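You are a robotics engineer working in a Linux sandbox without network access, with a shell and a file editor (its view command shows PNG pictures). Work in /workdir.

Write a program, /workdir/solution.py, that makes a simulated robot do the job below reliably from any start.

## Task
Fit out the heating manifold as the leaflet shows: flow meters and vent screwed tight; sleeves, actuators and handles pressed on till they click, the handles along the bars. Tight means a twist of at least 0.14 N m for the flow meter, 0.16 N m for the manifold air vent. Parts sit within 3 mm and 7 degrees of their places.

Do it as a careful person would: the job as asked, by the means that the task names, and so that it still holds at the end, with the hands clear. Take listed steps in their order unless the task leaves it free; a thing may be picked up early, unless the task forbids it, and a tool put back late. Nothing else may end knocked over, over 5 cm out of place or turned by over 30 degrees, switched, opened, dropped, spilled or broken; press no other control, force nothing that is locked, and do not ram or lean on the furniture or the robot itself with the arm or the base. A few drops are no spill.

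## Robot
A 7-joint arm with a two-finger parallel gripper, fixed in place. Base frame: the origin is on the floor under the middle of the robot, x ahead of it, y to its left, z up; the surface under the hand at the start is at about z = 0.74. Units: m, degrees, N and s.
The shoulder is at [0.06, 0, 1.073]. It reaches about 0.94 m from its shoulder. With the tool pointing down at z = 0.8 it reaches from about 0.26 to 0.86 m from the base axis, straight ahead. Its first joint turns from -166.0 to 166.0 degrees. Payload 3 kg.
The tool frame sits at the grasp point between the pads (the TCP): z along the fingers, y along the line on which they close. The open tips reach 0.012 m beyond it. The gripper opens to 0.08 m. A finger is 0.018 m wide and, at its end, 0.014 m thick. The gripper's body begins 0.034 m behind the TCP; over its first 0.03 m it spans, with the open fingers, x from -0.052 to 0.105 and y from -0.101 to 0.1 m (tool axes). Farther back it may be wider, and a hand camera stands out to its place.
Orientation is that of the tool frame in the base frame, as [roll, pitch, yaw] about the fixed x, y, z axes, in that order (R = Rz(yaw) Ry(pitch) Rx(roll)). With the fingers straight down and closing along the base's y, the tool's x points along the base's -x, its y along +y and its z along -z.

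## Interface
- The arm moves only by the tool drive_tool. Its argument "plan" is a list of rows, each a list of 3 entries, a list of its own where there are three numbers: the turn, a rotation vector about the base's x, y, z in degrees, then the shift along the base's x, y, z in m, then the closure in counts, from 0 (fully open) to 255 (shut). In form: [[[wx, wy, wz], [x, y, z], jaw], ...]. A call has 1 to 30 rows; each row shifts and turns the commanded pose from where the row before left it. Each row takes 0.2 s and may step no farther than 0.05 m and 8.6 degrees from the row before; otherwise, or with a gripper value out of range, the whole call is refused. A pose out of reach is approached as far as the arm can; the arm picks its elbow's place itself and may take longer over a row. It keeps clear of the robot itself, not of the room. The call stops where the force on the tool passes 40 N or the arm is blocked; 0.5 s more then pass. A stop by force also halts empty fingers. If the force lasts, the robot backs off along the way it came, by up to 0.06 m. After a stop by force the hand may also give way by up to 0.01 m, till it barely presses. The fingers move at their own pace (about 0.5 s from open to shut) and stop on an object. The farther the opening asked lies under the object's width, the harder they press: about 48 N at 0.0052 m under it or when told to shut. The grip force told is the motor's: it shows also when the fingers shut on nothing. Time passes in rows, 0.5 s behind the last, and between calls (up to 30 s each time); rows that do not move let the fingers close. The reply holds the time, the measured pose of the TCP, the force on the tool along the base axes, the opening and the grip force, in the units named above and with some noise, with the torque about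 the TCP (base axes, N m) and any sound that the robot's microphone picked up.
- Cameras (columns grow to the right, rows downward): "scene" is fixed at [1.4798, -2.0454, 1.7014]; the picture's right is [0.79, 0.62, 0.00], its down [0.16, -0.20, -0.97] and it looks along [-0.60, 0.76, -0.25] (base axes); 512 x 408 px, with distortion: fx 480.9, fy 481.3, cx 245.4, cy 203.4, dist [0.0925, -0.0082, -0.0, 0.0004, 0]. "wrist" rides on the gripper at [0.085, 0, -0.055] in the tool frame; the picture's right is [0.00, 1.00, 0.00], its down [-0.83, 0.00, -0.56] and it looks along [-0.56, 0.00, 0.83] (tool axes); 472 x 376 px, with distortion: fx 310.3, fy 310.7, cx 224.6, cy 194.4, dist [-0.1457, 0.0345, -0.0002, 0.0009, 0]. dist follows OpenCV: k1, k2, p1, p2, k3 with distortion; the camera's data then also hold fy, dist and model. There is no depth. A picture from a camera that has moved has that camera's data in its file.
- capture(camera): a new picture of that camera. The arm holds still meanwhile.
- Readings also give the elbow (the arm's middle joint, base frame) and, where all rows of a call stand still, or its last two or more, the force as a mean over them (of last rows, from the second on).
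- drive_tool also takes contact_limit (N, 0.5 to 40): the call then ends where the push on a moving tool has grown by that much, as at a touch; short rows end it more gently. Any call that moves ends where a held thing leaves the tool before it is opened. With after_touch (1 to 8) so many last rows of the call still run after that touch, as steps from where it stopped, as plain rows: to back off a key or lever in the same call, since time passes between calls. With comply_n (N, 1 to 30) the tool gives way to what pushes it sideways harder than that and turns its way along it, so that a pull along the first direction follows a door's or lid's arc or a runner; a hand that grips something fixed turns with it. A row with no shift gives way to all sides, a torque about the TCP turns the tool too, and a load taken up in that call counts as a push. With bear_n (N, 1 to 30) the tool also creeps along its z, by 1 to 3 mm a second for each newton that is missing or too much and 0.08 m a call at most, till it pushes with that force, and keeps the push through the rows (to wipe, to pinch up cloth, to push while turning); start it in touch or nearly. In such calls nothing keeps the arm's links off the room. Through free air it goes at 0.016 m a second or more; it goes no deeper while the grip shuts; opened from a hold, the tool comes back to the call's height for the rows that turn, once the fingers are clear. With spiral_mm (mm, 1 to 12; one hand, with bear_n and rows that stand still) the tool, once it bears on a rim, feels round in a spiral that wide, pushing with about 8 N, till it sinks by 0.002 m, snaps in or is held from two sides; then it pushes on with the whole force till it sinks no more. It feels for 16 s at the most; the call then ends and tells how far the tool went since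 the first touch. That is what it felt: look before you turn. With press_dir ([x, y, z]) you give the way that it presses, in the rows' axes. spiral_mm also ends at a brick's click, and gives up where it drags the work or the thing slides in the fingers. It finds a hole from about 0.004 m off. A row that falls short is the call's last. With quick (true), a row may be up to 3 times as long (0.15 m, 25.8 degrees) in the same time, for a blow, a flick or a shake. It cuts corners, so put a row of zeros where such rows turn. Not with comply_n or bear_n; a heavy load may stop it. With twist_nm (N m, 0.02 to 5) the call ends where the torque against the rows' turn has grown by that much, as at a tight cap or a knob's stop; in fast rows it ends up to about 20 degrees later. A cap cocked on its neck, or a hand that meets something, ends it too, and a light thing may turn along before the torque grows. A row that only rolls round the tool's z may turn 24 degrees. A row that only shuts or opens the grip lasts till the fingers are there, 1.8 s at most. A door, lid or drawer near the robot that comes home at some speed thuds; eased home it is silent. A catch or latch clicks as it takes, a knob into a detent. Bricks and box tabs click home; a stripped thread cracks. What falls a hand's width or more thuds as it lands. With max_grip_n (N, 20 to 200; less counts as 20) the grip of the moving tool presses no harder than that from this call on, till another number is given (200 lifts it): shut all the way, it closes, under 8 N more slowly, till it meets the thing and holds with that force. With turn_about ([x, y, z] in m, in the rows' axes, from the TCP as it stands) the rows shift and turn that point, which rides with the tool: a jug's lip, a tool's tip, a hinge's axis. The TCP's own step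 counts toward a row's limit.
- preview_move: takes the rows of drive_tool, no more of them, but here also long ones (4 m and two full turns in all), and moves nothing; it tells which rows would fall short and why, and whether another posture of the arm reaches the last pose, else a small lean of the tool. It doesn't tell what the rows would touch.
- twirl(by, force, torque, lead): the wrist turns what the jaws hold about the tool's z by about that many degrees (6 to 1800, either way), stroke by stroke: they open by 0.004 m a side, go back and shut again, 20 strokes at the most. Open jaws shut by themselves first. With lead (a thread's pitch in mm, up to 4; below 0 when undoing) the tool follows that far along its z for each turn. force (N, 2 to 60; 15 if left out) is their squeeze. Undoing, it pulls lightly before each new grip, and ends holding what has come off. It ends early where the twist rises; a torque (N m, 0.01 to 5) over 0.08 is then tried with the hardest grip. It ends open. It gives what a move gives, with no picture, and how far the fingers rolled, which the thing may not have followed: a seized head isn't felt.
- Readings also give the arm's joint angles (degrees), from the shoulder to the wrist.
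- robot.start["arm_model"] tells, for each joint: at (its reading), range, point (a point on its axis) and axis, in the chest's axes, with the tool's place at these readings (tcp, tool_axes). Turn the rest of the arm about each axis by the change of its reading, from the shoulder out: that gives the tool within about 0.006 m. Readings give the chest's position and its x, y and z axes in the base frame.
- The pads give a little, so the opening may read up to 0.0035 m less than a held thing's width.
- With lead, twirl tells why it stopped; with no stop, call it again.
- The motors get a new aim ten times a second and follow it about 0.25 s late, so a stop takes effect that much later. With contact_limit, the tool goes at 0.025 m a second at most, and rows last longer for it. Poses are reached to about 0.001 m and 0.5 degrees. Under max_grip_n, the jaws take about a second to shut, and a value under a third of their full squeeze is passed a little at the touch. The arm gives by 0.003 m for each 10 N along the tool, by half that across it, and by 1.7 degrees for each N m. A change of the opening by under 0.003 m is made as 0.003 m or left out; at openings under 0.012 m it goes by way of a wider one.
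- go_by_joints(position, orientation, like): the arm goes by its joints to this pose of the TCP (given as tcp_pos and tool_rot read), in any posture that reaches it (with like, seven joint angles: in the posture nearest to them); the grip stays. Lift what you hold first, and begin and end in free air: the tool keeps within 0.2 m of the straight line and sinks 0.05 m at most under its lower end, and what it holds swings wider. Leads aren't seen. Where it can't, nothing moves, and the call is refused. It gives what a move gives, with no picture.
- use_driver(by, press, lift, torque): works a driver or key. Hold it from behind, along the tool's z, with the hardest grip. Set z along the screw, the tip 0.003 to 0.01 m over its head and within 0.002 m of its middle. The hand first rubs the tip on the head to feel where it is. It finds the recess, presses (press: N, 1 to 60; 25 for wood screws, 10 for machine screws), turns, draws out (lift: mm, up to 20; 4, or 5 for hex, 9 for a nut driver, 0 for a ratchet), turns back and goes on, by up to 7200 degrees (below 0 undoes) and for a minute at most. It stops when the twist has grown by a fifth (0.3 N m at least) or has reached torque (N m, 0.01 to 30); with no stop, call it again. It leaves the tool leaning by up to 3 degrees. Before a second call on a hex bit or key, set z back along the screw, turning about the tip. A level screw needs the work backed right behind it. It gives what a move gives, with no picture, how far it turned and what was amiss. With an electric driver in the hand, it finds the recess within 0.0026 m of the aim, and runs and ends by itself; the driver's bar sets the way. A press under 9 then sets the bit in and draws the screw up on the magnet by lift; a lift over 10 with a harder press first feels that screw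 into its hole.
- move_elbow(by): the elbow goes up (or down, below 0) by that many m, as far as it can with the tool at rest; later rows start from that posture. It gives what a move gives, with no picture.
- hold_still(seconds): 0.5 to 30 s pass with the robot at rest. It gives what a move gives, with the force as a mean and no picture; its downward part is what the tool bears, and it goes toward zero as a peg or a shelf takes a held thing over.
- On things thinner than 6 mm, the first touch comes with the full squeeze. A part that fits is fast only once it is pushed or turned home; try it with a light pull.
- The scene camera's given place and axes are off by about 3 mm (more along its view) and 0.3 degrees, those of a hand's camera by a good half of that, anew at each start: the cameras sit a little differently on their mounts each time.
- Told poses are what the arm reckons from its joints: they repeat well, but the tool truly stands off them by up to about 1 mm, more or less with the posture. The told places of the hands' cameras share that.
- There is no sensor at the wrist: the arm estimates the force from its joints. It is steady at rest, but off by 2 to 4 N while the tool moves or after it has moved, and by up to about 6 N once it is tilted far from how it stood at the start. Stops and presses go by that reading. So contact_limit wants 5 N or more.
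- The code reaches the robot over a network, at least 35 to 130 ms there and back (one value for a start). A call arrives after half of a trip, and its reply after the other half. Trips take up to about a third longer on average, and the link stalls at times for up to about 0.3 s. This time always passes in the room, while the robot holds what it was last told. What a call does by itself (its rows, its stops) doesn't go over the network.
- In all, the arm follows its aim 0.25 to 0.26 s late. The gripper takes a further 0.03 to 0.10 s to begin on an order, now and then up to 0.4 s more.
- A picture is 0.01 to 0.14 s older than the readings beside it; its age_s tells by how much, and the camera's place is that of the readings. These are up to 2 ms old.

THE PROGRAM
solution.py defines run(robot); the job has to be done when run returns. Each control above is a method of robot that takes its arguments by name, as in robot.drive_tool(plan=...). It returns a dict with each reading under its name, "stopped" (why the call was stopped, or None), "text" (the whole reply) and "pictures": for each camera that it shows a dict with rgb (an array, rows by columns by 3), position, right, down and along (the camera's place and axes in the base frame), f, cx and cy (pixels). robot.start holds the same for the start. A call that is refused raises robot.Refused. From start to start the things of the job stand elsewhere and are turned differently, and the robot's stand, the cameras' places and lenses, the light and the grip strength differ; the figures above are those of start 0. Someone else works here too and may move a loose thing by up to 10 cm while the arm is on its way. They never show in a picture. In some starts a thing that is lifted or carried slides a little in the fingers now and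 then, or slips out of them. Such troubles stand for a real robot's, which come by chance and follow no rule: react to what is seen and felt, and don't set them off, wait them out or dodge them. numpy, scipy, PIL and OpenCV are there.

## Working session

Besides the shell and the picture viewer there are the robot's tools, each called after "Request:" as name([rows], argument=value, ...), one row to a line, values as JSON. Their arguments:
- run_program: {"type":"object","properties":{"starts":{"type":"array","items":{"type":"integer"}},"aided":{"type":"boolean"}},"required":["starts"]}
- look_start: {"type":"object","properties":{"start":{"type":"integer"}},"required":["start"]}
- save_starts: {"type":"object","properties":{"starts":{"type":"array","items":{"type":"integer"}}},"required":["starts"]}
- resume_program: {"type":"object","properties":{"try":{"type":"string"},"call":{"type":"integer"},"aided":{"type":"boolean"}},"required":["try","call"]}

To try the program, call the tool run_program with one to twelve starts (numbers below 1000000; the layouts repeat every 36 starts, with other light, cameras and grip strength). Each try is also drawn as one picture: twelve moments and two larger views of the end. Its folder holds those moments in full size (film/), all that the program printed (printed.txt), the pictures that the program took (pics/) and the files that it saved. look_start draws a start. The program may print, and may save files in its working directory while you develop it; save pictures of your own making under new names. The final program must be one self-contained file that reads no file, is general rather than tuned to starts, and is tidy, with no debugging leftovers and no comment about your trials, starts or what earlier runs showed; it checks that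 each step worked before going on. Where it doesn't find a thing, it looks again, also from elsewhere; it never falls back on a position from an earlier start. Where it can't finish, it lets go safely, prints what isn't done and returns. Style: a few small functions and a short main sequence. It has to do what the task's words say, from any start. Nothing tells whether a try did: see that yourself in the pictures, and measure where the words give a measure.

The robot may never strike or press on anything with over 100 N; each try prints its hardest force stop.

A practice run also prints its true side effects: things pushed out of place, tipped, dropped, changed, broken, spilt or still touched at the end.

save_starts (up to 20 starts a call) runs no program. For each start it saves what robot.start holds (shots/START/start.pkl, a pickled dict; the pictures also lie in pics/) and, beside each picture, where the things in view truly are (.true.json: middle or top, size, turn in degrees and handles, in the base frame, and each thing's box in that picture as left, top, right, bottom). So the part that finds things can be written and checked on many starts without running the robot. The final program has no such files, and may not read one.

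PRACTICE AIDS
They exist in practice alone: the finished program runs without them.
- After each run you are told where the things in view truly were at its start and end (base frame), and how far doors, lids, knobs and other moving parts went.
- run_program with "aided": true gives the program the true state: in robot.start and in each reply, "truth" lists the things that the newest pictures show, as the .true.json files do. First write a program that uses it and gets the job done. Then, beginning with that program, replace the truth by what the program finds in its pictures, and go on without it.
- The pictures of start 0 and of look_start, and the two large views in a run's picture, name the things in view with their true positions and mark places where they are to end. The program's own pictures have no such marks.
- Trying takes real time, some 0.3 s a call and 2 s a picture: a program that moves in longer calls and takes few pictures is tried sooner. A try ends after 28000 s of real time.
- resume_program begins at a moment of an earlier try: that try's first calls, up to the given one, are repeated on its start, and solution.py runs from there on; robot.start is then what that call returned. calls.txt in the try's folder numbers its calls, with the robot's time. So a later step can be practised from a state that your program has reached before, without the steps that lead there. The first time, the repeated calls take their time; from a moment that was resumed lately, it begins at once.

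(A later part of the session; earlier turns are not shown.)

```bash
cd /workdir && cat src/c_vision.py src/d_plan.py
```

```text
# ---------------------------------------------------------------- seeing

def ramp(value, low, high):
    return np.clip((value - low) / (high - low), 0, 1)


def sample(image, pixels):
    pixels = np.clip(pixels, -9, 9999).astype(np.float32)
    return cv2.remap(image, pixels[..., 0], pixels[..., 1], cv2.INTER_LINEAR)


def wood_tone(picture):
    """The bench's colour in an overview, which stands for the light and the camera's cast."""
    tone = np.log(picture['rgb'].reshape(-1, 3) + 8.0)
    yellow = tone[:, 0] - tone[:, 2]
    return np.median(tone[(yellow > 0.25) & (yellow < 1.1) & (tone[:, 1] > np.median(tone[:, 1]))], axis=0)


def colours_of(picture, wood):
    """How much each pixel looks like each colour, from 0 to 1."""
    red, green, blue = np.moveaxis(np.log(cv2.GaussianBlur(picture['rgb'], (3, 3), 0.6) + 8.0) - wood, 2, 0)
    warm, yellow, light = red - green, green - blue, np.maximum(np.maximum(red, green), blue)
    brassy = yellow - 1.6 * np.clip(warm, -0.2, 0.15)
    return {'red': ramp(warm - 0.7 * yellow, 0.35, 0.7) * ramp(light, -2.4, -1.9),
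            'blue': ramp(-warm - yellow, 0.85, 1.2) * ramp(light, -2.0, -1.5),
            'brass': ramp(brassy, 0.1, 0.28) * ramp(yellow - warm, -0.15, 0) * ramp(light, -1.9, -1.4),
            'white': ramp(-warm - yellow, 0.2, 0.4) * ramp(-warm - yellow, 1.2, 0.85) * ramp(light, -1.2, -0.7),
            'black': ramp(light, -0.7, -1.2)}


class View:
    """A wrist picture with its camera; things are the known (solids, pose), whose colours are blanked out."""

    def __init__(self, picture, mount, wood, things):
        self.lens, self.things = picture, things
        self.told = np.eye(4)
        self.told[:3] = np.transpose([picture['right'], picture['down'], picture['along'], picture['position'] * 1000])
        self.pose = self.told @ nudge(mount)
        self.tone = np.log(picture['rgb'] + np.float32(14))
        self.slopes = [cv2.Sobel(cv2.GaussianBlur(self.tone, (0, 0), 0.8), -1, k, 1 - k) / 4 for k in (1, 0)]
        free = np.ones(self.tone.shape[:2], np.float32)
        for solid, pose in [(solid, pose) for solids, pose in things for solid in solids if solid.colour != 'wood']:
            cv2.fillConvexPoly(free, cv2.convexHull(np.int32(self.project(apply(pose, solid.corners)))), 0)
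        free = cv2.erode(free, np.ones((5, 5)))
        self.colours = {name: np.float32(image * free) for name, image in colours_of(picture, wood).items()}

    @property
    def eye(self):
        return place_of(self.pose)

    def project(self, points, camera=None):
        local = apply(inv(self.pose if camera is None else camera), points)
        flat = np.clip(local[..., :2] / np.maximum(local[..., 2:], 1), -2, 2)
        x, y, square = flat[..., 0], flat[..., 1], (flat ** 2).sum(axis=-1)
        lens = self.lens
        k1, k2, p1, p2, k3 = lens['dist']
        bend = 1 + square * (k1 + square * (k2 + square * k3))
        return np.stack([lens['cx'] + lens['f'] * (x * bend + 2 * p1 * x * y + p2 * (square + 2 * x * x)),
                         lens['cy'] + lens['fy'] * (y * bend + 2 * p2 * x * y + p1 * (square + 2 * y * y))], axis=-1)

    def cast(self, points, z):
        """Where the lines of sight through the points meet the level z."""
        return self.eye[:2] + (points[:, :2] - self.eye[:2]) * (z - self.eye[2]) / (points[:, 2:] - self.eye[2])

    def edges(self, solids, pose):
        """The points of a thing's outline that should be in sight, and the way across it in the picture."""
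        points, tangents = outline(solids, apply(inv(pose), self.eye))
        pixels = self.project(apply(pose, points))
        along = unit(self.project(apply(pose, points + 0.2 * tangents)) - pixels)
        shown = np.flatnonzero((pixels > 6).all(axis=1) & (pixels < np.array(self.tone.shape[1::-1]) - 7).all(axis=1))
        for others, at in self.things:
            if others is solids and apart(at, pose) < 15:
                continue
            for solid in others:
                shown = shown[~solid.hides(apply(inv(at) @ pose, points[shown]), apply(inv(at), self.eye), 0.7)]
        if len(shown) < 12:
            raise Mishap('out of sight')
        return points[shown], along[shown, ::-1] * [1, -1]


def pattern(view, things, centre, level, cell):
    """Weights for each colour, on a plan at that level round the centre, that match the look of the things."""
    pieces = [(solid.colour, apply(pose, solid.corners)) for solids, pose in things for solid in solids]
    pieces.sort(key=lambda piece: piece[1][:, 2].max())
    hulls = [(view.cast(corners, level) - centre) / cell for _, corners in pieces]
    half = int(max(np.abs(hull).max() for hull in hulls)) + 6
    labels = np.zeros((2 * half + 1,) * 2, np.uint8)
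    for k, hull in enumerate(hulls):
        if pieces[k][0] != 'clear':
            cv2.fillConvexPoly(labels, cv2.convexHull(np.int32((hull + half) * 16)), k + 1, shift=4)
    colours = np.array([''] + [colour for colour, _ in pieces])[labels]
    masks = {name: colours == name for name in view.colours if (colours == name).any()}
    halo = (cv2.dilate(labels, np.ones((9, 9))) > 0) & (labels == 0)
    total = sum(np.sqrt(mask.sum()) for mask in masks.values())
    return {name: (mask / mask.sum() - halo / halo.sum()) * np.sqrt(mask.sum()) / total for name, mask in masks.items()}


def scan(view, things, attitudes, centre, span, cell, count=1):
    """The best (score, pose) matches by colour within span of the centre, over the given attitudes."""
    corners = np.concatenate([corners_of(solids, attitudes[0] @ pose) for solids, pose in things])
    level, size = np.percentile(corners[:, 2], 80), norm(corners[:, :2], axis=1).max() + 10
    steps = np.arange(-int((span + size) / cell), int((span + size) / cell) + 1) * cell
    x, y = np.meshgrid(centre[0] + steps, centre[1] + steps)
    pixels = view.project(np.dstack([x, y, np.full_like(x, level)]))
    plans = {name: sample(image, pixels) for name, image in view.colours.items()}
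    scores = []
    for attitude in attitudes:
        placed = [(solids, shift(*centre[:2]) @ attitude @ pose) for solids, pose in things]
        scores.append(sum(cv2.filter2D(plans[name], -1, np.float32(weights), borderType=cv2.BORDER_CONSTANT)
                          for name, weights in pattern(view, placed, centre[:2], level, cell).items()))
    scores = np.where(np.hypot(x - centre[0], y - centre[1]) > span, -1, scores)
    found = []
    for _ in range(count):
        k, row, column = np.unravel_index(scores.argmax(), scores.shape)
        found.append((scores[k, row, column], shift(x[row, column], y[row, column]) @ attitudes[k]))
        scores[:, np.hypot(x - x[row, column], y - y[row, column]) < 22] = -1
    return found


def contrast(view, solids, poses):
    """For each of these like poses, how much of the thing's outline the picture bears out, from 0 to 1."""
    points, across = view.edges(solids, poses[0])
    every = len(points) // 400 + 1
    pixels = view.project(points[::every] @ np.swapaxes(poses[:, :3, :3], 1, 2) + poses[:, None, :3, 3])
    (u, v), (du, dv) = across[::every].T[..., None], [sample(slope, pixels) for slope in view.slopes]
    strength = np.maximum(norm(du * u + dv * v, axis=2) - 2 * norm(du * v - dv * u, axis=2), 0)
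    return (strength / (strength + 0.12)).mean(axis=1)


def trace(view, solids, pose, reach):
    """The outline's points, the picture's edges found within reach pixels of them, the ways across and the weights."""
    points, across = view.edges(solids, pose)
    pixels, offsets = view.project(apply(pose, points)), np.arange(-reach - 1, reach + 1.01, 0.25)
    lines = pixels[:, None] + offsets[:, None] * across[:, None]
    profiles = sum(sample(view.tone, lines + side * across[:, None, ::-1] * [1, -1]) for side in (-1.5, -0.5, 0.5, 1.5))
    slope, middles = norm(profiles[:, 6:] - profiles[:, :-6], axis=2) / 4, offsets[4:-4]
    peaks = slope[:, 1:-1] * (slope[:, 1:-1] >= np.maximum(slope[:, :-2], slope[:, 2:]))
    best = (peaks * np.exp(-(middles / reach) ** 2)).argmax(axis=1)
    strength = peaks[np.arange(len(points)), best]
    return points, pixels + middles[best, None] * across, across, strength / (strength + 0.15)


def misfit(view, traced, pose, camera=None):
    """The outline's distances from the edges found, in pixels, with far ones made to count for little."""
    points, found, across, weight = traced
    errors = ((view.project(apply(pose, points), camera) - found) * across).sum(axis=1)
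    return weight * np.sign(errors) * np.sqrt(0.5 * np.log1p(errors ** 2 / 0.5))


def budge(pose, six, frame):
    """The pose after a shift along and a turn about the frame's axes."""
    return frame @ nudge(six) @ inv(frame) @ pose


def refine(view, solids, pose, frame, stiffness):
    """Fit a pose to the edges; stiffness holds back each of the six ways to budge it."""
    six = np.zeros(6)
    for reach in (3, 2, 1.5):
        traced = trace(view, solids, budge(pose, six, frame), reach)
        six = least_squares(lambda six: np.r_[misfit(view, traced, budge(pose, six, frame)), six * stiffness],
                            six, method='lm', max_nfev=60).x
    return budge(pose, six, frame)


FLAT = (0.05, 0.05, 50, 50, 50, 0.05)


def locate(view, solids, pose, span, turns=(0,), frame=None, stiffness=FLAT):
    """(contrast, pose) of a thing that may have slid by span and turned in the frame's plane, by default the level."""
    frame = shift(*place_of(pose)) if frame is None else frame
    steps = np.linspace(0, span, int(span * 200 / norm(view.eye - place_of(pose))) + 2)
    offsets = np.array([shift(x, y) for x, y in product(np.r_[steps, -steps[1:]], repeat=2)])
    fits = []
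    for angle in turns:
        poses = frame @ offsets @ turn(z=angle) @ inv(frame) @ pose
        scores = contrast(view, solids, poses) - 0.002 * norm(offsets[:, :2, 3], axis=1)
        fits.append((scores.max(), poses[scores.argmax()]))
    fit = refine(view, solids, max(fits, key=lambda fit: fit[0])[1], frame, stiffness)
    return contrast(view, solids, fit[None])[0], fit


def calibrate(views, pose):
    """Fit the manifold's pose and the camera's true seat on the hand to close views from several sides."""
    fits = [locate(view, FITTINGS, pose, 8, (-1, 0, 1), stiffness=(0.05, 0.05, 0.5, 9, 9, 0.05)) for view in views]
    note('calibration', [round(float(fit[0]), 2) for fit in fits])  #DEV
    traces = [(view, trace(view, FITTINGS, fit, 1.5)) for view, (score, fit) in zip(views, fits) if score > 0.35]
    if len(traces) < 3:
        raise Mishap('the ports do not show clearly')
    stiffness = np.array([1, 1, 1, 10, 10, 10, 0.05, 0.05, 0.5, 500, 500, 0.05])

    def errors(guess):
        return np.concatenate([stiffness * guess] + [
            misfit(view, traced, pose @ nudge(guess[6:]), view.told @ nudge(guess[:6])) for view, traced in traces])

    pose = max(fits, key=lambda fit: fit[0])[1]
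    pose = shift(*place_of(pose)) @ turn(z=yaw_of(pose))
    guess = least_squares(errors, np.zeros(12), method='lm').x
    return pose @ nudge(guess[6:]), guess[:6]


def find_leaflet(view, manifold):
    """The leaning leaflet behind the board, as a wedge in the manifold's frame."""
    x, y = np.meshgrid(np.arange(-560, 0, 4.0), np.arange(100, 400, 4.0))
    points = np.dstack([x, y, 0 * x])
    paper = np.uint8(sample(view.colours['white'], view.project(apply(manifold, points))) > 0.4)
    paper = cv2.morphologyEx(paper, cv2.MORPH_CLOSE, np.ones((5, 5)))
    foot = points[cv2.morphologyEx(paper, cv2.MORPH_OPEN, np.ones((13, 13))) > 0]
    return [Solid('plain', np.r_[foot - (0, 10, 0), foot + (0, 160, 270)])] if len(foot) else []


# ---------------------------------------------------------------- planning

@dataclass(eq=False)
class Part:
    kind: Kind
    pose: np.ndarray


MARGINS = {9: 0, 5: 12, 2: 40}      # room left round the hand, and what it costs to have so little
TILTS = (0, -10, -20, -30, -40, -48, -55, 10, 20, 30, 40)


def wrist_of(tool):
    """Where the forearm ends."""
    flange = apply(tool, (0, 0, -207))
    back = SHOULDER - flange
    return flange + 88 * unit(back - tool[:3, 2] * (back @ tool[:3, 2]))


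def within_reach(tool):
    return 270 < norm(wrist_of(tool) - SHOULDER) < 715 and abs(twist_of(tool)) < 145


@lru_cache
def hand_points(opening):
    return np.concatenate([solid.skin() for solid in fingers(opening) + PALM])


BALL = 62 * unit(np.array(list(product(range(-6, 7), range(-6, 7), [-3]))))


class Terrain:
    """How high things stand, on a plan of the bench with a cell for each mm."""

    def __init__(self, things, manifold):
        self.corner = np.round(place_of(manifold)[:2]) - 650
        heights = np.full((1300, 1300), manifold[2, 3], np.float32)
        for solid, pose in [(solid, pose) for solids, pose in things for solid in solids]:
            cells = self.cells(apply(pose, solid.corners))
            box = tuple(slice(low, high + 1) for low, high in zip(cells.min(axis=0), cells.max(axis=0)))
            planes = solid.planes @ inv(pose)
            rise = np.where(np.abs(planes[:, 2]) < 1e-4, 1e-4, planes[:, 2])
            levels = -((np.moveaxis(np.mgrid[box], 0, 2) + self.corner) @ planes[:, :2].T + planes[:, 3]) / rise
            top, bottom = levels[..., rise > 0].min(axis=2), levels[..., rise < 0].max(axis=2)
            heights[box] = np.maximum(heights[box], np.where(top >= bottom, top, 0))
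        self.heights = {margin: cv2.dilate(heights, cv2.getStructuringElement(cv2.MORPH_ELLIPSE, (2 * margin + 1,) * 2))
                        for margin in MARGINS}

    def cells(self, points):
        return np.clip(np.round(points[:, :2] - self.corner).astype(int), 0, 1299)

    def under(self, points, margin):
        return (self.heights[margin][tuple(self.cells(points).T)] + 1.5 < points[:, 2]).all()

    def cost(self, tool, width):
        """(cost, opening) of coming straight down to this pose round a thing that wide; infinite if there is no way."""
        wrist = wrist_of(tool)
        arm = np.r_[BALL + wrist, BALL + wrist + 90 * unit(SHOULDER - wrist)]
        if within_reach(tool) and self.under(arm, 9):
            for margin, cost in MARGINS.items():
                opening = min(round(width + 5 + 1.5 * margin), 80)
                if self.under(apply(tool, hand_points(opening)), margin):
                    return cost + abs(twist_of(tool)) / 20 + max(norm(wrist - SHOULDER) - 690, 0), opening
        return np.inf, 80


def grasps(part):
    """(cost, tool pose) of the ways to hold a part, the cheapest first."""
    kind, axis, ways = part.kind, part.pose[:3, 2], []
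    if abs(axis[2]) < 0.9:
        yaws = np.degrees(np.arctan2(axis[1], axis[0])) + np.array([0, 180])
    else:
        yaws = yaw_of(part.pose) * bool(kind.period) + np.arange(0, 360, kind.period or 10)
    for yaw, tilt, grip, short in product(yaws, TILTS, kind.grips, (0, kind.width / 6)):
        if tilt or not short:
            middle = apply(part.pose, (0, 0, grip)) - turn(z=yaw)[:3, 0] * short * np.sign(tilt)
            cost = 100 * bool(tilt) + abs(tilt) + grip - kind.grips[0] + 25 * bool(short)
            ways.append((cost, stance(middle, yaw, tilt)))
    return sorted(ways, key=lambda way: way[0])


def cheapest(terrain, ways, width, accept=lambda tool: True):
    """(cost, tool pose, opening) of the best of these ways, given as (cost, tool pose) in rising order."""
    best = np.inf, None, 80
    for cost, tool in ways:
        if cost >= best[0]:
            break
        extra, opening = terrain.cost(tool, width)
        if cost + extra < best[0] and accept(tool):
            best = cost + extra, tool, opening
    return best
```

```bash
cd /workdir && cat src/e_arm.py src/f_job.py src/z_dev.py
```

```text
# ---------------------------------------------------------------- moving

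CRUISE = BENCH + 230
SHUT = 255


def between(start, goal, step=45):
    """Poses along a straight line, with the wrist turning the way round that its range allows."""
    swing = twist_of(goal) - twist_of(start) + wrap(bearing(goal) - bearing(start))
    dip, way = tilt_of(goal) - tilt_of(start), place_of(goal) - place_of(start)
    count = int(max(norm(way) / step, np.hypot(swing, dip) / 7.5)) + 1
    return [stance(place_of(start) + way * k / count, yaw_of(start) + swing * k / count, tilt_of(start) + dip * k / count)
            for k in range(1, count)] + [goal]


def raised(tool, level):
    return shift(z=max(level - tool[2, 3], 0)) @ tool


class Arm:
    """The robot, spoken to in poses."""

    def __init__(self, robot):
        self.robot, self.reply, self.jaw, self.clicked = robot, robot.start, 0, False
        if 'tcp_pos' not in self.reply: self.call('hold_still', seconds=0.5)  #DEV

    @property
    def pose(self):
        pose = shift(*np.multiply(self.reply['tcp_pos'], 1000))
        pose[:3, :3] = Rotation.from_euler('xyz', self.reply['tool_rot'], degrees=True).as_matrix()
        return pose

    @property
    def opening(self):
        return self.reply['opening'] * 1000

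    def call(self, control, **arguments):
        """Gives why the call was stopped, if it was."""
        self.reply = getattr(self.robot, control)(**arguments)
        self.clicked |= any(sound in str(self.reply.get('heard')) for sound in ('snap', 'click'))
        return self.reply['stopped']

    def follow(self, poses, **options):
        rows = [[Rotation.from_matrix(b[:3, :3] @ a[:3, :3].T).as_rotvec(degrees=True).tolist(),
                 ((b - a)[:3, 3] / 1000).tolist(), self.jaw] for a, b in zip([self.pose] + poses, poses)]
        for first in range(0, len(rows), 30):
            if self.call('drive_tool', plan=rows[first:first + 30], **options):
                break
        return self.reply['stopped']

    def stay(self, rows=1, **options):
        return self.follow([self.pose] * rows, **options)

    def move(self, *goals):
        """Go through free air, by straight lines."""
        stopped = self.follow(sum((between(a, b) for a, b in zip((self.pose,) + goals, goals)), []))
        if not stopped and norm(place_of(self.pose) - place_of(goals[-1])) > 4:
            stopped = self.follow(between(self.pose, goals[-1]))
        if stopped or norm(place_of(self.pose) - place_of(goals[-1])) > 8:
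            raise Mishap(stopped or 'the arm fell short')

    def travel(self, goal):
        """Go over everything on the bench."""
        level = max(CRUISE, min(self.pose[2, 3], goal[2, 3]))
        self.move(raised(self.pose, level), raised(goal, level), goal)

    def rise(self, height):
        self.move(shift(z=height) @ self.pose)

    def steady(self, goal):
        """Work off what the joints' friction has left of the way."""
        for _ in range(3):
            if apart(self.pose, goal) > 0.5:
                self.follow([goal])

    def feel(self, goal):
        """Go slowly till the first touch; gives how far above the goal that came."""
        self.follow(between(self.pose, goal, 4), contact_limit=7)
        return self.pose[2, 3] - goal[2, 3]

    def spread(self, opening):
        """Ask for this opening from the next move on."""
        self.jaw = round(SHUT * max(1 - opening / 80, 0))

    def grip(self):
        self.jaw = SHUT
        self.stay(max_grip_n=45)


# ---------------------------------------------------------------- the job

CAMERA = shift(85, 0, -55) @ turn(y=-34.2)      # on the hand; its z is the line of sight
LOOKOUTS = [(-370, -30), (200, 0), (0, -130), (20, 130), (330, -130), (300, 100), (-230, -150), (-200, 60)]
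SPOTS = sorted(product(range(-120, 121, 60), (-180, -230)), key=lambda spot: abs(spot[0]) - spot[1])
IN_HAND = (0.4, 0.4, 0.3, 0.5, 3, 0.3)


def vantage(target, yaw, tilt, distance):
    """The tool pose that has the camera look at the target from that far."""
    return stance(target, yaw, tilt) @ turn(y=-34.2) @ shift(z=-distance) @ inv(CAMERA)


class Job:
    """What is known of the bench, and the steps of the work."""

    def __init__(self, robot):
        self.arm = Arm(robot)
        self.mount, self.wood = np.zeros(6), None
        self.manifold, self.board, self.leaflet = None, None, []
        self.loose, self.fitted = [], []
        self.held = None        # a Part whose pose is in the tool's frame

    def things(self, without=None):
        things = [(BODY, self.manifold), (FITTINGS, self.manifold), (self.leaflet, self.manifold), (BOARD, self.board)]
        things += [(part.kind.solids, part.pose) for part in self.loose + self.fitted if part is not without]
        return [thing for thing in things if thing[1] is not None]

    def look(self, without=None):
        picture = self.arm.robot.capture(camera='wrist')['pictures']['wrist']
        if self.manifold is None:
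            self.wood = wood_tone(picture)
        hand = [(fingers(round(self.arm.opening)), self.arm.pose)]
        if self.held:
            hand.append((self.held.kind.solids, self.arm.pose @ self.held.pose))
        return View(picture, self.mount, self.wood, hand + self.things(without))

    def look_at(self, point, yaw, tilt, distance):
        """A picture of a point given in the manifold's frame."""
        self.arm.travel(vantage(apply(self.manifold, point), yaw_of(self.manifold) + yaw, tilt, distance))
        return self.look()

    # ------------------------------------------------------------ finding

    def find_manifold(self):
        attitudes = [shift(z=BENCH) @ turn(z=yaw) for yaw in range(0, 360, 5)]
        for side in (25, -15, 55, 5, 80, -45):
            middle = turn(z=side)[:3, 0] * 610 + (SHOULDER[0], 0, BENCH)
            self.arm.travel(vantage(middle, side, -15, 560))
            view = self.look()
            score, pose = scan(view, [(BODY + FITTINGS, np.eye(4))], attitudes, middle, 300, 5)[0]
            note('manifold', side, score, pose)  #DEV
            if score > 0.28:
                score, pose = locate(view, FITTINGS, pose, 14, range(-4, 5))
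                note('manifold', score, pose)  #DEV
                if score > 0.3:
                    return pose
        raise Mishap('the manifold is not to be seen')

    def measure_manifold(self):
        self.manifold = self.find_manifold()
        views = [self.look_at((x, 0, 92), yaw, tilt, 185) for x, yaw, tilt in
                 ((-20, 0, 0), (-50, 90, 0), (0, 90, -30), (-70, 180, 0), (30, 180, 0))]
        self.manifold, self.mount = calibrate(views, self.manifold)
        note('measured', self.manifold, self.mount)  #DEV

    def missing(self):
        """The kinds of the parts that are still needed and have not been found, each as often as it lacks."""
        kinds = [kind for kind, _, _ in LEAFLET]
        for part in self.loose + self.fitted:
            kinds.remove(part.kind)
        return kinds

    def find_board(self, view):
        needed = self.missing()
        things = [(kind.solids if kind in needed else HOLE, hole) for kind, hole in HOLES]
        attitudes = [shift(z=self.manifold[2, 3] + 18) @ turn(z=yaw) for yaw in range(0, 360, 3)]
        score, pose = scan(view, things, attitudes, view.eye, 220, 2.5)[0]
        note('board', score, pose)  #DEV
        if score > 0.2:
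            self.board = pose
            view.things.append((BOARD, pose))
            for kind, hole in HOLES:
                if kind in self.missing():
                    self.consider(view, kind, pose @ hole)

    def consider(self, view, kind, pose):
        """Note a part of this kind if the picture shows one about there."""
        if any(apart(pose, part.pose) < 20 for part in self.loose):
            return
        pose = recognise(view, kind, pose)
        if pose is not None:
            self.loose.append(Part(kind, pose))

    def find_loose(self, view, kind):
        level = self.manifold[2, 3] - corners_of(kind.solids, np.eye(4))[:, 2].min()
        attitudes = [shift(z=level) @ turn(z=yaw) for yaw in range(0, kind.period or 1, 12)]
        for score, pose in scan(view, [(kind.solids, np.eye(4))], attitudes, view.eye, 340, 2, 5):
            if score > 0.2 and kind in self.missing(): note('scan', kind.name, score, pose)  #DEV
            if score > 0.35 and kind in self.missing():
                self.consider(view, kind, pose)

    def survey(self):
        """Find the board and every part that is still to be fitted."""
        self.loose, self.board = [], None
        self.arm.spread(80)
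        for x, y in LOOKOUTS:
            view = self.look_at((x, y, 0), 180, -34.2, 420)
            self.leaflet = self.leaflet or find_leaflet(view, self.manifold)
            if self.board is None:
                self.find_board(view)
            for kind in dict.fromkeys(self.missing()):
                self.find_loose(view, kind)
            if not self.missing():
                return

    # ------------------------------------------------------------ taking

    def places(self, kind, held, seat):
        """(cost, tool pose) of the ways to put down a part so held: on its seat, or on the bench to take it anew."""
        goals = [seat]
        if seat is None or kind.clicks and lean_of(turn(y=180) @ held) > 9:
            lift = -corners_of(kind.solids, np.eye(4))[:, 2].min()
            goals = [self.manifold @ shift(x, y, lift) for x, y in SPOTS]
        ways = []
        for (rank, goal), yaw in product(enumerate(goals), range(0, 360, kind.period or 15)):
            tool = goal @ turn(z=yaw) @ inv(held)
            ways.append((rank + abs(wrap(yaw_of(tool) - yaw_of(goal), 180)) / 3, tool))
        return sorted(ways, key=lambda way: way[0])

    def plan(self, part, seat):
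        """(cost, tool pose, opening) of the best grasp from which the part can also be put down."""
        terrain, kind = Terrain(self.things(part), self.manifold), part.kind

        def leads_on(tool):
            return cheapest(terrain, self.places(kind, inv(tool) @ part.pose, seat), kind.width)[0] < np.inf

        return cheapest(terrain, grasps(part), kind.width, leads_on)

    def approach(self, part, seat):
        """Hover over the part till a close look and the planned grasp agree; gives that grasp."""
        tool = None
        for _ in range(4):
            seen_from = tool
            cost, tool, opening = self.plan(part, seat)
            if tool is None:
                break
            note('plan', part.kind.name, cost, tool, tilt_of(tool), opening)  #DEV
            self.arm.spread(opening)
            if seen_from is not None and abs(wrap(yaw_of(tool) - yaw_of(seen_from))) < 25 and apart(tool, seen_from) < 9:
                return tool
            self.arm.travel(shift(z=65) @ tool)
            pose = recognise(self.look(part), part.kind, part.pose)
            if pose is None:
                raise Mishap(f'the {part.kind.name} is no longer there')
            part.pose = pose
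        raise Mishap(f'there is no room to take the {part.kind.name}')

    def take(self, part, seat):
        arm, tool = self.arm, self.approach(part, seat)
        arm.move(shift(z=65) @ tool, shift(z=40) @ tool)
        arm.steady(shift(z=40) @ tool)
        if arm.feel(tool) > 3:
            raise Mishap(f'something is in the way of the {part.kind.name}')
        pose = inv(arm.pose) @ part.pose
        arm.grip()
        if not -4 < arm.opening - part.kind.width < 4:
            raise Mishap(f'the jaws missed the {part.kind.name}')
        self.loose.remove(part)
        self.held = Part(part.kind, shift(y=-pose[1, 3]) @ pose)
        arm.move(raised(arm.pose, CRUISE))

    # ------------------------------------------------------------ putting

    def see_held(self, view):
        """Correct the held part's pose for what it has slid between the pads."""
        kind, tool = self.held.kind, self.arm.pose
        if abs(self.arm.opening - kind.width) > 5:
            raise Mishap(f'the {kind.name} has slipped out')
        score, pose = locate(view, kind.solids, tool @ self.held.pose, 10, range(-12, 13, 4), tool @ turn(x=90), IN_HAND)
        note('held', score, pose, 'slid', inv(tool) @ pose @ inv(self.held.pose), truth=kind)  #DEV
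        before = contrast(view, kind.solids, refine(view, kind.solids, tool @ self.held.pose, tool @ turn(x=90), (2, 2, 2, 5, 5, 5))[None])[0]
        note('before', before)  #DEV
        if score > before + 0.1:
            self.held.pose = inv(tool) @ pose

    def carry(self, seat):
        """Bring the held part over its place and look; gives the pose that it is to take."""
        kind, terrain = self.held.kind, Terrain(self.things(), self.manifold)
        _, tool, _ = cheapest(terrain, self.places(kind, self.held.pose, seat), kind.width)
        if tool is None:
            raise Mishap(f'there is no room to put down the {kind.name}')
        goal = tool @ self.held.pose
        self.arm.travel(shift(z=kind.entry + 40) @ tool)
        view = self.look()
        self.see_held(view)
        if seat is not None and apart(goal, seat) < 1:
            manifold = refine(view, FITTINGS, self.manifold, seat, (1, 1, 2, 500, 500, 20))
            note('seat', contrast(view, FITTINGS, manifold[None])[0], inv(seat) @ manifold @ inv(self.manifold) @ seat)  #DEV
            goal = manifold @ inv(self.manifold) @ goal
        return goal

    def lower(self, goal):
        """Let the held part down to the goal, feeling round for the way in where it catches."""
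        arm, kind = self.arm, self.held.kind
        tool, slack = goal @ inv(self.held.pose), 8 if kind.torque else 3.5
        above = shift(z=kind.entry + 4) @ tool
        arm.move(raised(tool, arm.pose[2, 3]), above)
        arm.steady(above)
        for _ in range(4):
            gap = arm.feel(shift(z=tool[2, 3] - 2 - arm.pose[2, 3]) @ arm.pose) - 2
            note('gap', gap, inv(tool) @ arm.pose)  #DEV
            if gap < slack:
                return
            arm.stay(3, bear_n=12, spiral_mm=4, press_dir=[0, 0, -1])
        raise Mishap(f'the {kind.name} does not go in')

    def let_go(self):
        part = Part(self.held.kind, self.arm.pose @ self.held.pose)
        self.arm.spread(self.arm.opening + 11)
        self.arm.stay()
        self.held = None
        return part

    def press(self):
        """Push the held part home till it clicks."""
        arm = self.arm
        for force in (20, 30, 30):
            if not arm.clicked:
                arm.stay(12, bear_n=force)
                note('press', force, arm.clicked, arm.pose @ self.held.pose, truth=self.held.kind)  #DEV
        if not arm.clicked:
            arm.follow(between(arm.pose, shift(z=-5) @ arm.pose, 0.5))
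        if not arm.clicked:
            raise Mishap(f'the {self.held.kind.name} does not click')

    def screw(self, kind, seat):
        arm = self.arm
        tool = stance(apply(seat, (0, 0, kind.grips[0] + 5)), yaw_of(seat) + 180)
        if abs(tilt_of(arm.pose)) > 5 or abs(wrap(yaw_of(arm.pose) - yaw_of(tool))) > 5:
            arm.travel(shift(z=45) @ tool)
        arm.feel(tool)
        for _ in range(4):
            stopped = arm.call('twirl', by=1800, force=20, torque=kind.torque, lead=1.5)
            note('twirl', stopped, arm.pose, truth=kind)  #DEV
            if stopped and 'torque asked' in stopped:
                return
        raise Mishap(f'the {kind.name} does not come tight')

    def check(self, part):
        """Look whether the part sits on its seat."""
        self.arm.spread(80)
        self.arm.rise(50)
        score, pose = locate(self.look(), part.kind.solids, part.pose, 2, turns_of(part.kind), None, (0.5, 0.5, 0.3, 1, 1, 0.05))
        note('check', score, inv(part.pose) @ pose, truth=part.kind)  #DEV

    def put(self, seat):
        """Put the held part on its seat and fasten it, or else down on the bench."""
        kind, arm = self.held.kind, self.arm
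        goal = self.carry(seat)
        arm.clicked = False
        self.lower(goal)
        if seat is None or apart(goal, seat) > 20:
            self.loose.append(Part(kind, goal))
            self.let_go()
            return
        if kind.clicks:
            self.press()
        self.let_go()
        if kind.torque:
            self.screw(kind, shift(*place_of(goal) - place_of(seat)) @ seat)
        arm.rise(25)
        part = Part(kind, shift(*place_of(seat) - place_of(goal)) @ goal)
        self.check(part)
        self.fitted.append(part)

    def choose(self, kind, seat):
        """The part to take next and its seat: the handiest of that kind, or else a neighbour to clear away."""
        parts = [part for part in self.loose if part.kind is kind]
        if not parts:
            raise Mishap(f'no {kind.name} is to be seen')
        costs = [self.plan(part, seat)[0] for part in parts]
        if min(costs) < np.inf:
            return parts[np.argmin(costs)], seat
        for other in sorted(self.loose, key=lambda other: apart(other.pose, parts[0].pose)):
            if other.kind.clicks and apart(other.pose, parts[0].pose) < 150 and self.plan(other, None)[0] < np.inf:
                return other, None
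        raise Mishap(f'there is no room to take the {kind.name}')

    def fit(self, kind, seat):
        done = len(self.fitted)
        for _ in range(8):
            try:
                part, place = self.choose(kind, seat)
                self.take(part, place)
                self.put(place)
            except Mishap as trouble:
                note('MISHAP', trouble)  #DEV
                print('mishap', trouble)  #DEV
                self.look()
                self.arm.spread(self.arm.opening + 11)
                self.arm.stay()
                self.held = None
                self.arm.move(raised(self.arm.pose, CRUISE))
                self.survey()
                if _ > 1 or 'seen' in str(trouble) or 'room' in str(trouble): return
            if len(self.fitted) > done:
                return
        raise Mishap(f'the {kind.name} could not be fitted')


def turns_of(kind):
    """The turns worth trying when a part is looked at again."""
    return {0: (0,), 60: range(-30, 30, 10), 180: range(-12, 13, 4)}[kind.period]


def recognise(view, kind, pose):
    """The pose of a part of this kind about there, or None unless its colours and edges both show."""
    attitude = shift(-pose[0, 3], -pose[1, 3]) @ pose
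    colour, pose = scan(view, [(kind.solids, np.eye(4))], [attitude], place_of(pose), 8, 1)[0]
    try:
        edges, pose = locate(view, kind.solids, pose, 3, turns_of(kind))
    except Mishap:
        return None
    note('recognise', kind.name, colour, edges, pose, truth=kind)  #DEV
    return pose if colour + edges > 0.93 else None


def run(robot):
    job = Job(robot)
    try:
        job.measure_manifold()
        job.survey()
        for kind, x, y in LEAFLET:
            job.fit(kind, job.manifold @ shift(x, y, kind.level))
    except (Mishap, robot.Refused) as trouble:
        print(f'Stopped: {trouble}. Not fitted:', ', '.join(kind.name for kind, _, _ in LEAFLET[len(job.fitted):]))
    job.arm.move(raised(job.arm.pose, CRUISE))


# ---- development logging
import json as _json, time as _time
_LOG = open('log.txt', 'w'); _STATE = {'truth': [], 'n': 0, 'pic': 0, 'clock': 0}
_NAMES = {'valve insert': 'valve insert', 'flow meter': 'flow meter', 'air vent': 'air vent', 'sleeve': 'sleeve', 'actuator': 'actuator',
          'red thermometer': 'red thermometer', 'blue thermometer': 'blue thermometer', 'red handle': 'red butterfly', 'blue handle': 'blue butterfly'}
def _fmt(x):
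    if isinstance(x, np.ndarray) and x.shape == (4, 4):
        if lean_of(x) < 12: return '<%.1f %.1f %.1f y%.1f l%.1f>' % (*x[:3, 3], yaw_of(x), lean_of(x))
        return '<%.1f %.1f %.1f y%.1f l%.0f>' % (*x[:3, 3], yaw_of(x), lean_of(x))
    if isinstance(x, np.ndarray): return str(np.round(x, 2).tolist())
    if isinstance(x, (float, np.floating)): return '%.2f' % x
    return str(x)
def note(*a, truth=None):
    s = ' '.join(_fmt(x) for x in a)
    if truth is not None and _STATE['truth'] and _STATE.get('fresh'):
        poses = [x for x in a if isinstance(x, np.ndarray) and x.shape == (4, 4) and x[2, 3] > 600]
        ts = [t for t in _STATE['truth'] if _NAMES[truth.name] in t['name']]
        if poses and ts:
            c = corners_of(truth.solids, np.eye(4))[:, 2]; mid = apply(poses[0], (0, 0, (c.min() + c.max()) / 2))
            t = min(ts, key=lambda t: norm(np.array(t['centre']) * 1000 - mid))
            s += ' | err %s yaw %s tilt %s' % (np.round(mid - np.array(t['centre']) * 1000, 1).tolist(), t['yaw'], t['tilt'])
    _LOG.write('# ' + s + '\n'); _LOG.flush()
class _Proxy:
    def __init__(s, r): s._r = r; s.start = r.start; s.Refused = r.Refused
    def __getattr__(s, name):
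        def f(**kw):
            r = getattr(s._r, name)(**kw); _STATE['n'] += 1
            _STATE['fresh'] = name == 'capture'
            k = {a: (len(b) if a == 'plan' else b) for a, b in kw.items()}
            if name == 'capture':
                _STATE['truth'] = r.get('truth') or []
                _LOG.write('%d capture\n' % _STATE['n'])
                if _STATE['truth']: _LOG.write('T %s\n' % _json.dumps(_STATE['truth']))
            else:
                _STATE['clock'] = r.get('clock')
                skip = ('chest', 'elbow', 'joints allow', 'tcp_pos', 'tool_rot', 'clock', 'wrist_torque', 'stops so far')
                _LOG.write('%d %s %s t=%s p=%s r=%s %s\n' % (_STATE['n'], name, k, r.get('clock'), np.round(np.array(r['tcp_pos']) * 1000, 1).tolist(), r['tool_rot'],
                           ' | '.join(l for l in r['text'].split('\n') if not l.startswith(skip))))
            _LOG.flush()
            return r
        return f
_run = run
def run(robot):
    t = _time.time()
    try: _run(_Proxy(robot))
    except Exception:
        import traceback; traceback.print_exc(); _LOG.write(traceback.format_exc())
    print('real %.0f s' % (_time.time() - t)); _LOG.close()
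```

```bash
cd /workdir && for f in dev/ik.py dev/lib.py dev/rl.py dev/data.py dev/tplan.py dev/lay.py dev/slides.py dev/x_short.py dev/x_drop.py dev/lg.sh dev/build.py dev/sh.py; do echo "=== $f"; cat $f; done; ls runs shots 2>/dev/null
```

```text
=== dev/ik.py


UPPER_ARM, FOREARM, HAND = (82.5, 316), (-82.5, 384), (88, 207)     # across and along each link


def posture(tool):
    """(joint angles, the wrist's pose) with the elbow at its highest, or None if the tool is out of reach."""
    spin = np.radians(np.arange(-110, 111))
    side = unit(np.cross((0, 0, 1), place_of(tool) - SHOULDER))
    side = unit(side - tool[:3, 2] * (side @ tool[:3, 2]))
    hinges = np.outer(np.cos(spin), side) + np.outer(np.sin(spin), np.cross(tool[:3, 2], side))
    wrists = apply(tool, (0, 0, -HAND[1])) + HAND[0] * np.cross(hinges, tool[:3, 2]) - SHOULDER
    reach, upper, fore = norm(wrists, axis=1), norm(UPPER_ARM), norm(FOREARM)
    heading, drop = np.arctan2(wrists[:, 1], wrists[:, 0]), np.arccos(wrists[:, 2] / reach)
    lean, pitch = [drop + way * np.arccos(np.clip((a * a + reach ** 2 - b * b) / (2 * a * reach), -1, 1)) - np.arctan2(*link)
                   for way, a, b, link in ((-1, upper, fore, UPPER_ARM), (1, fore, upper, FOREARM))]
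    axes = np.c_[np.sin(pitch) * np.cos(heading), np.sin(pitch) * np.sin(heading), np.cos(pitch)]
    skew = np.abs((axes * hinges).sum(axis=1))
    k = np.argmin(skew + 0.004 * np.abs(spin))
    wrist = np.eye(4)
    wrist[:3] = np.transpose([np.cross(hinges[k], axes[k]), hinges[k], axes[k], wrists[k] + SHOULDER])
    roll = inv(turn(z=np.degrees(heading[k])) @ turn(y=np.degrees(pitch[k]))) @ wrist
    hand = inv(wrist) @ tool
    joints = np.degrees([heading[k], lean[k], 0, pitch[k] - lean[k], np.arctan2(roll[1, 0], roll[0, 0]),
                         np.arctan2(hand[0, 2], hand[2, 2]), np.arctan2(hand[1, 0], hand[1, 1])])
    joints[6] = wrap(joints[6] + 45) - 45
    if skew[k] < 0.02 and 260 < reach[k] < 714 and -25 < joints[5] < 165 and abs(joints[6] + 45) < 150:
        return joints, wrist
=== dev/lib.py
import sys,glob,json,time
sys.path.insert(0,'/workdir/dev')
from cam import load,sheet
import cam
for f in sorted(glob.glob('/workdir/src/[a-y]_*.py')): exec(compile(open(f).read(),f,'exec'))
def note(*a,**k): pass
np.set_printoptions(precision=2,suppress=True,linewidth=200)
inverse=inv
CAMT=np.eye(4); CAMT[:3]=np.transpose([[0,1,0],[-0.8271,0,-0.5621],[-0.5621,0,0.8271],[85,0,-55]])
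def toolof(p):
    t=np.eye(4); t[:3]=np.transpose([p['right'],p['down'],p['along'],p['position']*1000]); return t@inv(CAMT)
def mkview(p,opening,mount,wood,things=[]): return View(p,np.array(mount,float),wood,[(fingers(round(opening)),toolof(p))]+list(things))
def draw(view,items,s=2):
    im=cv2.resize(view.lens['rgb'][:,:,::-1],None,fx=s,fy=s,interpolation=cv2.INTER_CUBIC)
    for solids,pose in items:
        try: pts,_=view.edges(solids,pose)
        except Mishap: continue
        for u,v in (view.project(apply(pose,pts))+0.5)*s-0.5: cv2.circle(im,(int(round(u)),int(round(v))),0 if s<2 else 1,(0,255,0),-1)
    return im
def tile(ims,out='/tmp/a.png',cols=2):
    ims=list(ims)
    while len(ims)%cols: ims.append(ims[0]*0)
    cv2.imwrite(out,np.vstack([np.hstack(ims[i:i+cols]) for i in range(0,len(ims),cols)]))
def cmap(v):
    c=v.colours; im=c['red'][...,None]*[0,0,255]+c['blue'][...,None]*[255,60,0]+c['brass'][...,None]*[0,200,200]+c['white'][...,None]*[200,200,200]+c['black'][...,None]*[0,90,0]
    return np.uint8(np.clip(im,0,255))
def zoom(v,items,at,half=55,s=4):
    c=np.round(v.project([at])[0]).astype(int); c=np.clip(c,0,[471,375])
    im=draw(v,items,s); b=half*s; im=cv2.copyMakeBorder(im,b,b,b,b,cv2.BORDER_CONSTANT)
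    return im[c[1]*s:c[1]*s+2*b,c[0]*s:c[0]*s+2*b].copy()
=== dev/rl.py
from lib import *
import re,os
def runlog(run):
    """list of dicts for each capture: n, file, truth, opening, notes"""
    d=sorted(glob.glob(f'/workdir/runs/{run}*'))[-1]; fs=sorted(glob.glob(d+'/pics/*wrist.png'))[1:]; caps=[]; o=80; mount=[0]*6
    for l in open(d+'/log.txt'):
        m=re.search(r'opening: ([\d.]+)',l)
        if m: o=float(m.group(1))*1000
        if re.match(r'\d+ capture',l): caps.append(dict(n=int(l.split()[0]),file=fs[len(caps)] if len(caps)<len(fs) else None,opening=o,notes=[],truth=[]))
        elif l.startswith('T '): caps[-1]['truth']=json.loads(l[2:])
        elif l.startswith('# ') and caps:
            caps[-1]['notes'].append(l[2:].strip())
            if l.startswith('# measured'):
                mount=json.loads(l[l.index('['):]); m=re.search(r'<(\S+) (\S+) (\S+) y(\S+)',l); x,y,z,a=map(float,m.groups()); man=shift(x,y,z)@turn(z=a)
    return caps,mount,man,wood_tone(load(fs[0]))
=== dev/data.py
from rl import *
from tplan import KINDS
RUNS=['010_start0']+['011_start%d'%s for s in (2,3,4,5,7,10,11,12)]
def parts_of(c):
    out=[]
    for t in c['truth']:
        if t['name'] in KINDS and t['tilt']<3:
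            k=KINDS[t['name']]; z=corners_of(k.solids,np.eye(4))[:,2]; cz=t['centre'][2]*1000-(z.min()+z.max())/2
            lv=[l for l in (740,758,740+k.level) if abs(l-cz)<1.6]
            out.append((k,shift(t['centre'][0]*1000,t['centre'][1]*1000,lv[0] if lv else cz)@turn(z=t['yaw']),bool(lv)))
    return out
=== dev/tplan.py
from lay import *
KINDS={'valve insert':INSERT,'flow meter':METER,'manifold air vent':VENT,'locking sleeve':SLEEVE,'valve actuator':ACTUATOR,'red thermometer':DIALS['red'],'blue thermometer':DIALS['blue'],'red butterfly handle':HANDLES['red'],'blue butterfly handle':HANDLES['blue']}
class R: start={'tcp_pos':[0,0,0]}
def world(s):
    j=Job(R); j.manifold=MAN[s]; T=truth(s)
    for t in T:
        if t['name'] in KINDS:
            k=KINDS[t['name']]; j.loose.append(Part(k,shift(t['centre'][0]*1000,t['centre'][1]*1000,740 if k.clicks else 758)@turn(z=t['yaw'])))
    v=[p for p in j.loose if p.kind is VENT]
    if v:
        j.board=v[0].pose@shift(-68,-68)
        for n,(k,h) in enumerate(HOLES):
            if not any(apart(p.pose,j.board@h)<9 for p in j.loose): j.loose.append(Part(k,j.board@h@turn(z=17*n*(k is INSERT))))
    return j
if __name__=='__main__':
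  for s in map(int,sys.argv[1:]):
    j=world(s); out=[]; t0=time.time()
    for kind,x,y in LEAFLET:
        seat=j.manifold@shift(x,y,kind.level)
        for _ in range(6):
            try: part,place=j.choose(kind,seat)
            except Mishap as e:
                out.append('!!'+kind.name[:6] if 'room' in str(e) else '-'); ps=[p for p in j.loose if p.kind is kind]
                if ps: j.loose.remove(ps[0])
                break
            c,tool,o=j.plan(part,place); held=inv(tool)@part.pose; j.loose.remove(part)
            c2,t2,_=cheapest(Terrain(j.things(),j.manifold),j.places(part.kind,held,place),part.kind.width); goal=t2@held
            out.append('%s%s:%.0f%s'%('*'*(place is None),part.kind.name.split()[-1][:3],c,'(t%.0f)'%tilt_of(tool) if abs(tilt_of(tool))>1 else '')+('/%.0f'%c2 if c2>15 else ''))
            if apart(goal,seat)<1: break
            j.loose.append(Part(part.kind,goal))
        j.fitted.append(Part(kind,seat))
    print(s,' '.join(out),'%.0fs'%(time.time()-t0),flush=True)
=== dev/lay.py
from lib import *
def truth(s):
    out={}
    for f in glob.glob(f'/workdir/shots/{s}/**/*.true.json',recursive=True):
        t=json.load(open(f)); t=t if isinstance(t,list) else t['things']
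        for x in t: out[(x['name'],tuple(x['centre']))]=x
    for f in glob.glob(f'/workdir/runs/007_start{s}/printed.txt'):
        for l in open(f):
            if l.startswith('TRUTH'):
                for x in json.loads(l[6:]): out[(x['name'],tuple(x['centre']))]=x
    return list(out.values())
MAN={s:shift(541,355,740)@turn(z=-45) for s in range(20)}
for s in (1,9,13,15): MAN[s]=shift(635,-130.5,740)@turn(z=-90)
MAN[16]=shift(473,424,740)@turn(z=-45)
if __name__=='__main__':
    import matplotlib; matplotlib.use('Agg'); import matplotlib.pyplot as plt
=== dev/slides.py
from lay import *
import re
def pose_of(l):
    p=json.loads(re.search(r'p=(\[.*?\])',l).group(1)); r=json.loads(re.search(r'r=(\[.*?\])',l).group(1))
    t=shift(*p); t[:3,:3]=Rotation.from_euler('xyz',r,degrees=True).as_matrix(); return t
for d in sorted(glob.glob(f'/workdir/runs/{sys.argv[1]}*')):
    out=[]; T=[]; held=None; last={}
    for l in open(d+'/log.txt'):
        if l.startswith('T '):
            T=json.loads(l[2:])
        elif ' p=[' in l:
            tool=pose_of(l)
            if 'max_grip_n' in l:
                t=min(T,key=lambda t:norm(np.array(t['centre'])*1000-place_of(tool))); held=(t['name'],apply(inv(tool),np.array(t['centre'])*1000),int(l.split()[0]))
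            if 'left the tool' in l: out.append('LEFT@%s:%s z%.0f'%(l.split()[0],held[0].split()[-1][:4],tool[2,3]))
        elif l.startswith('# held') and held:
            ts=[t for t in T if t['name']==held[0]]
            if not ts: out.append(held[0].split()[-1][:4]+'?'); continue
            e=apply(tool,held[1]); t=min(ts,key=lambda t:norm(np.array(t['centre'])*1000-e)); dv=np.array(t['centre'])*1000-e
            out.append(held[0].split()[-1][:4]+('@%d%s t%d'%(held[2],np.round(tool[:3,:3].T@dv,0).astype(int).tolist(),t['tilt']) if norm(dv)>2.6 or t['tilt']>2 else ''))
    print(d.split('/')[-1],' '.join(out))
=== dev/x_short.py
_grasps = grasps
def grasps(part):
    if part.kind is INSERT:
        n = sum(p.kind is INSERT for p in JOB.fitted)
        return [(c, shift(*place_of(t)) @ turn(z=15 * n) @ shift(*-place_of(t)) @ t) for c, t in _grasps(part)]
    return _grasps(part)
def _run(robot):
    global JOB
    JOB = job = Job(robot)
    job.measure_manifold(); job.survey()
    for kind, x, y in LEAFLET:
        if kind not in (METER, VENT, SLEEVE):
            try: job.fit(kind, job.manifold @ shift(x, y, kind.level))
            except Mishap as e: print('failed', e)
    job.look_at((-50, 0, 92), 90, -30, 300)
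=== dev/x_drop.py
def _travel(self, goal):
    level = max(CRUISE, min(self.pose[2, 3], goal[2, 3]))
    self.move(raised(self.pose, level), raised(goal, level))
    p = posture(raised(goal, level))
    if p and abs(self.reply['joint angles'][2]) > 12:
        try: self.call('go_by_joints', position=self.reply['tcp_pos'], orientation=self.reply['tool_rot'], like=p[0].tolist())
        except self.robot.Refused as e: note('refused', e)
    if norm(self.pose - goal) > 3: self.move(goal)
Arm.travel = _travel
def _run(robot):
    job = Job(robot); arm = job.arm
    job.measure_manifold(); job.survey()
    rng = np.random.default_rng(int(abs(job.mount[0]) * 1000))
    for k, kind in enumerate([INSERT, METER, VENT, DIALS['blue'], DIALS['red'], SLEEVE, SLEEVE, ACTUATOR, HANDLES['blue'], INSERT, HANDLES['red']]):
        try:
            part, _ = job.choose(kind, job.manifold @ shift(0, 0, 200))
            job.take(part, job.manifold @ shift(0, 0, 200))
        except Mishap as e:
            note('skip', e); arm.spread(80); arm.move(raised(arm.pose, CRUISE)); continue
        arm.travel(stance(apply(job.manifold, (-150 + 75 * (k % 6), -190 - 40 * (k // 6), 110)), yaw_of(job.manifold) + 180 + rng.uniform(-60, 0), rng.uniform(-50, 0)))
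        job.look(); job.let_go(); arm.spread(80); arm.move(raised(arm.pose, CRUISE))
    seen = {}
    for x, y in [(-150, -170), (0, -130), (200, -150), (0, 0)]:
        job.look_at((x, y, 0), 180, -34.2, 420)
        for t in _STATE['truth']:
            q = apply(inv(job.manifold), np.array(t['centre']) * 1000)
            if -300 < q[1] < -100 and q[0] < 300 and 0 < q[2] < 60 and 'board' not in t['name'] and (t['tilt'] > 5 or 'handle' not in t['name']): seen[t['name'], tuple(np.round(q / 15))] = q
    for q in seen.values():
        for yaw, tilt in ((rng.uniform(40, 180), -10), (rng.uniform(40, 180), -45)):
            tool = stance(apply(job.manifold, (q[0], q[1], 95)), yaw_of(job.manifold) + yaw, tilt)
            if posture(tool) and posture(raised(tool, CRUISE)) and q[1] < -160:
                try: arm.travel(tool); job.look()
                except Mishap as e: note('skip', e)
=== dev/lg.sh
#!/bin/bash
# usage: lg.sh RUNGLOB [pattern]
f=$(ls -d /workdir/runs/$1* | tail -1)/log.txt
grep -v '^T ' $f | sed -e 's/ | joint angles.*\]//' -e 's/wrist_force/F/; s/grasp_force/G/; s/opening/o/; s/drive_tool/dr/' | cut -c1-${W:-200}
=== dev/build.py
import glob,sys
final=len(sys.argv)>1 and sys.argv[1]=='final'
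s=''.join(open(f).read() for f in sorted(glob.glob('/workdir/src/[a-y]_*.py')))
if final: s=''.join(l for l in s.splitlines(True) if '#DEV' not in l)
else:
    s+=open('/workdir/src/z_dev.py').read()
    for f in sys.argv[1:]: s+=open(f).read()
compile(s,'solution.py','exec'); open('/workdir/solution.py','w').write(s); print(len(s.splitlines()),'lines')
=== dev/sh.py
import sys,glob
from cam import *
run=glob.glob(f'runs/{sys.argv[1]}*')[0]
fs=sorted(glob.glob(run+'/pics/*wrist.png'))
sel=eval('fs['+sys.argv[2]+']') if ':' in sys.argv[2] else [f for f in fs if str(int(f.split('/')[-1].split('_')[0])) in sys.argv[2].split(',')]
cols=int(sys.argv[3]) if len(sys.argv)>3 else 4
sheet(sel,'/tmp/a.png',cols,4/cols); print(len(fs),len(sel))
runs:
002_start1
003_start15
004_start15
005_start15
006_start15
007_start0
007_start1
007_start11
007_start13
007_start16
007_start3
007_start5
007_start6
007_start7
007_start8
008_start15
009_start0
010_start0
011_start10
011_start11
011_start12
011_start2
011_start3
011_start4
011_start5
011_start7
012_start36
012_start41
012_start46
012_start47

shots:
0
1
10
11
12
13
14
15
16
17
18
19
2
3
4
5
6
7
8
9
```

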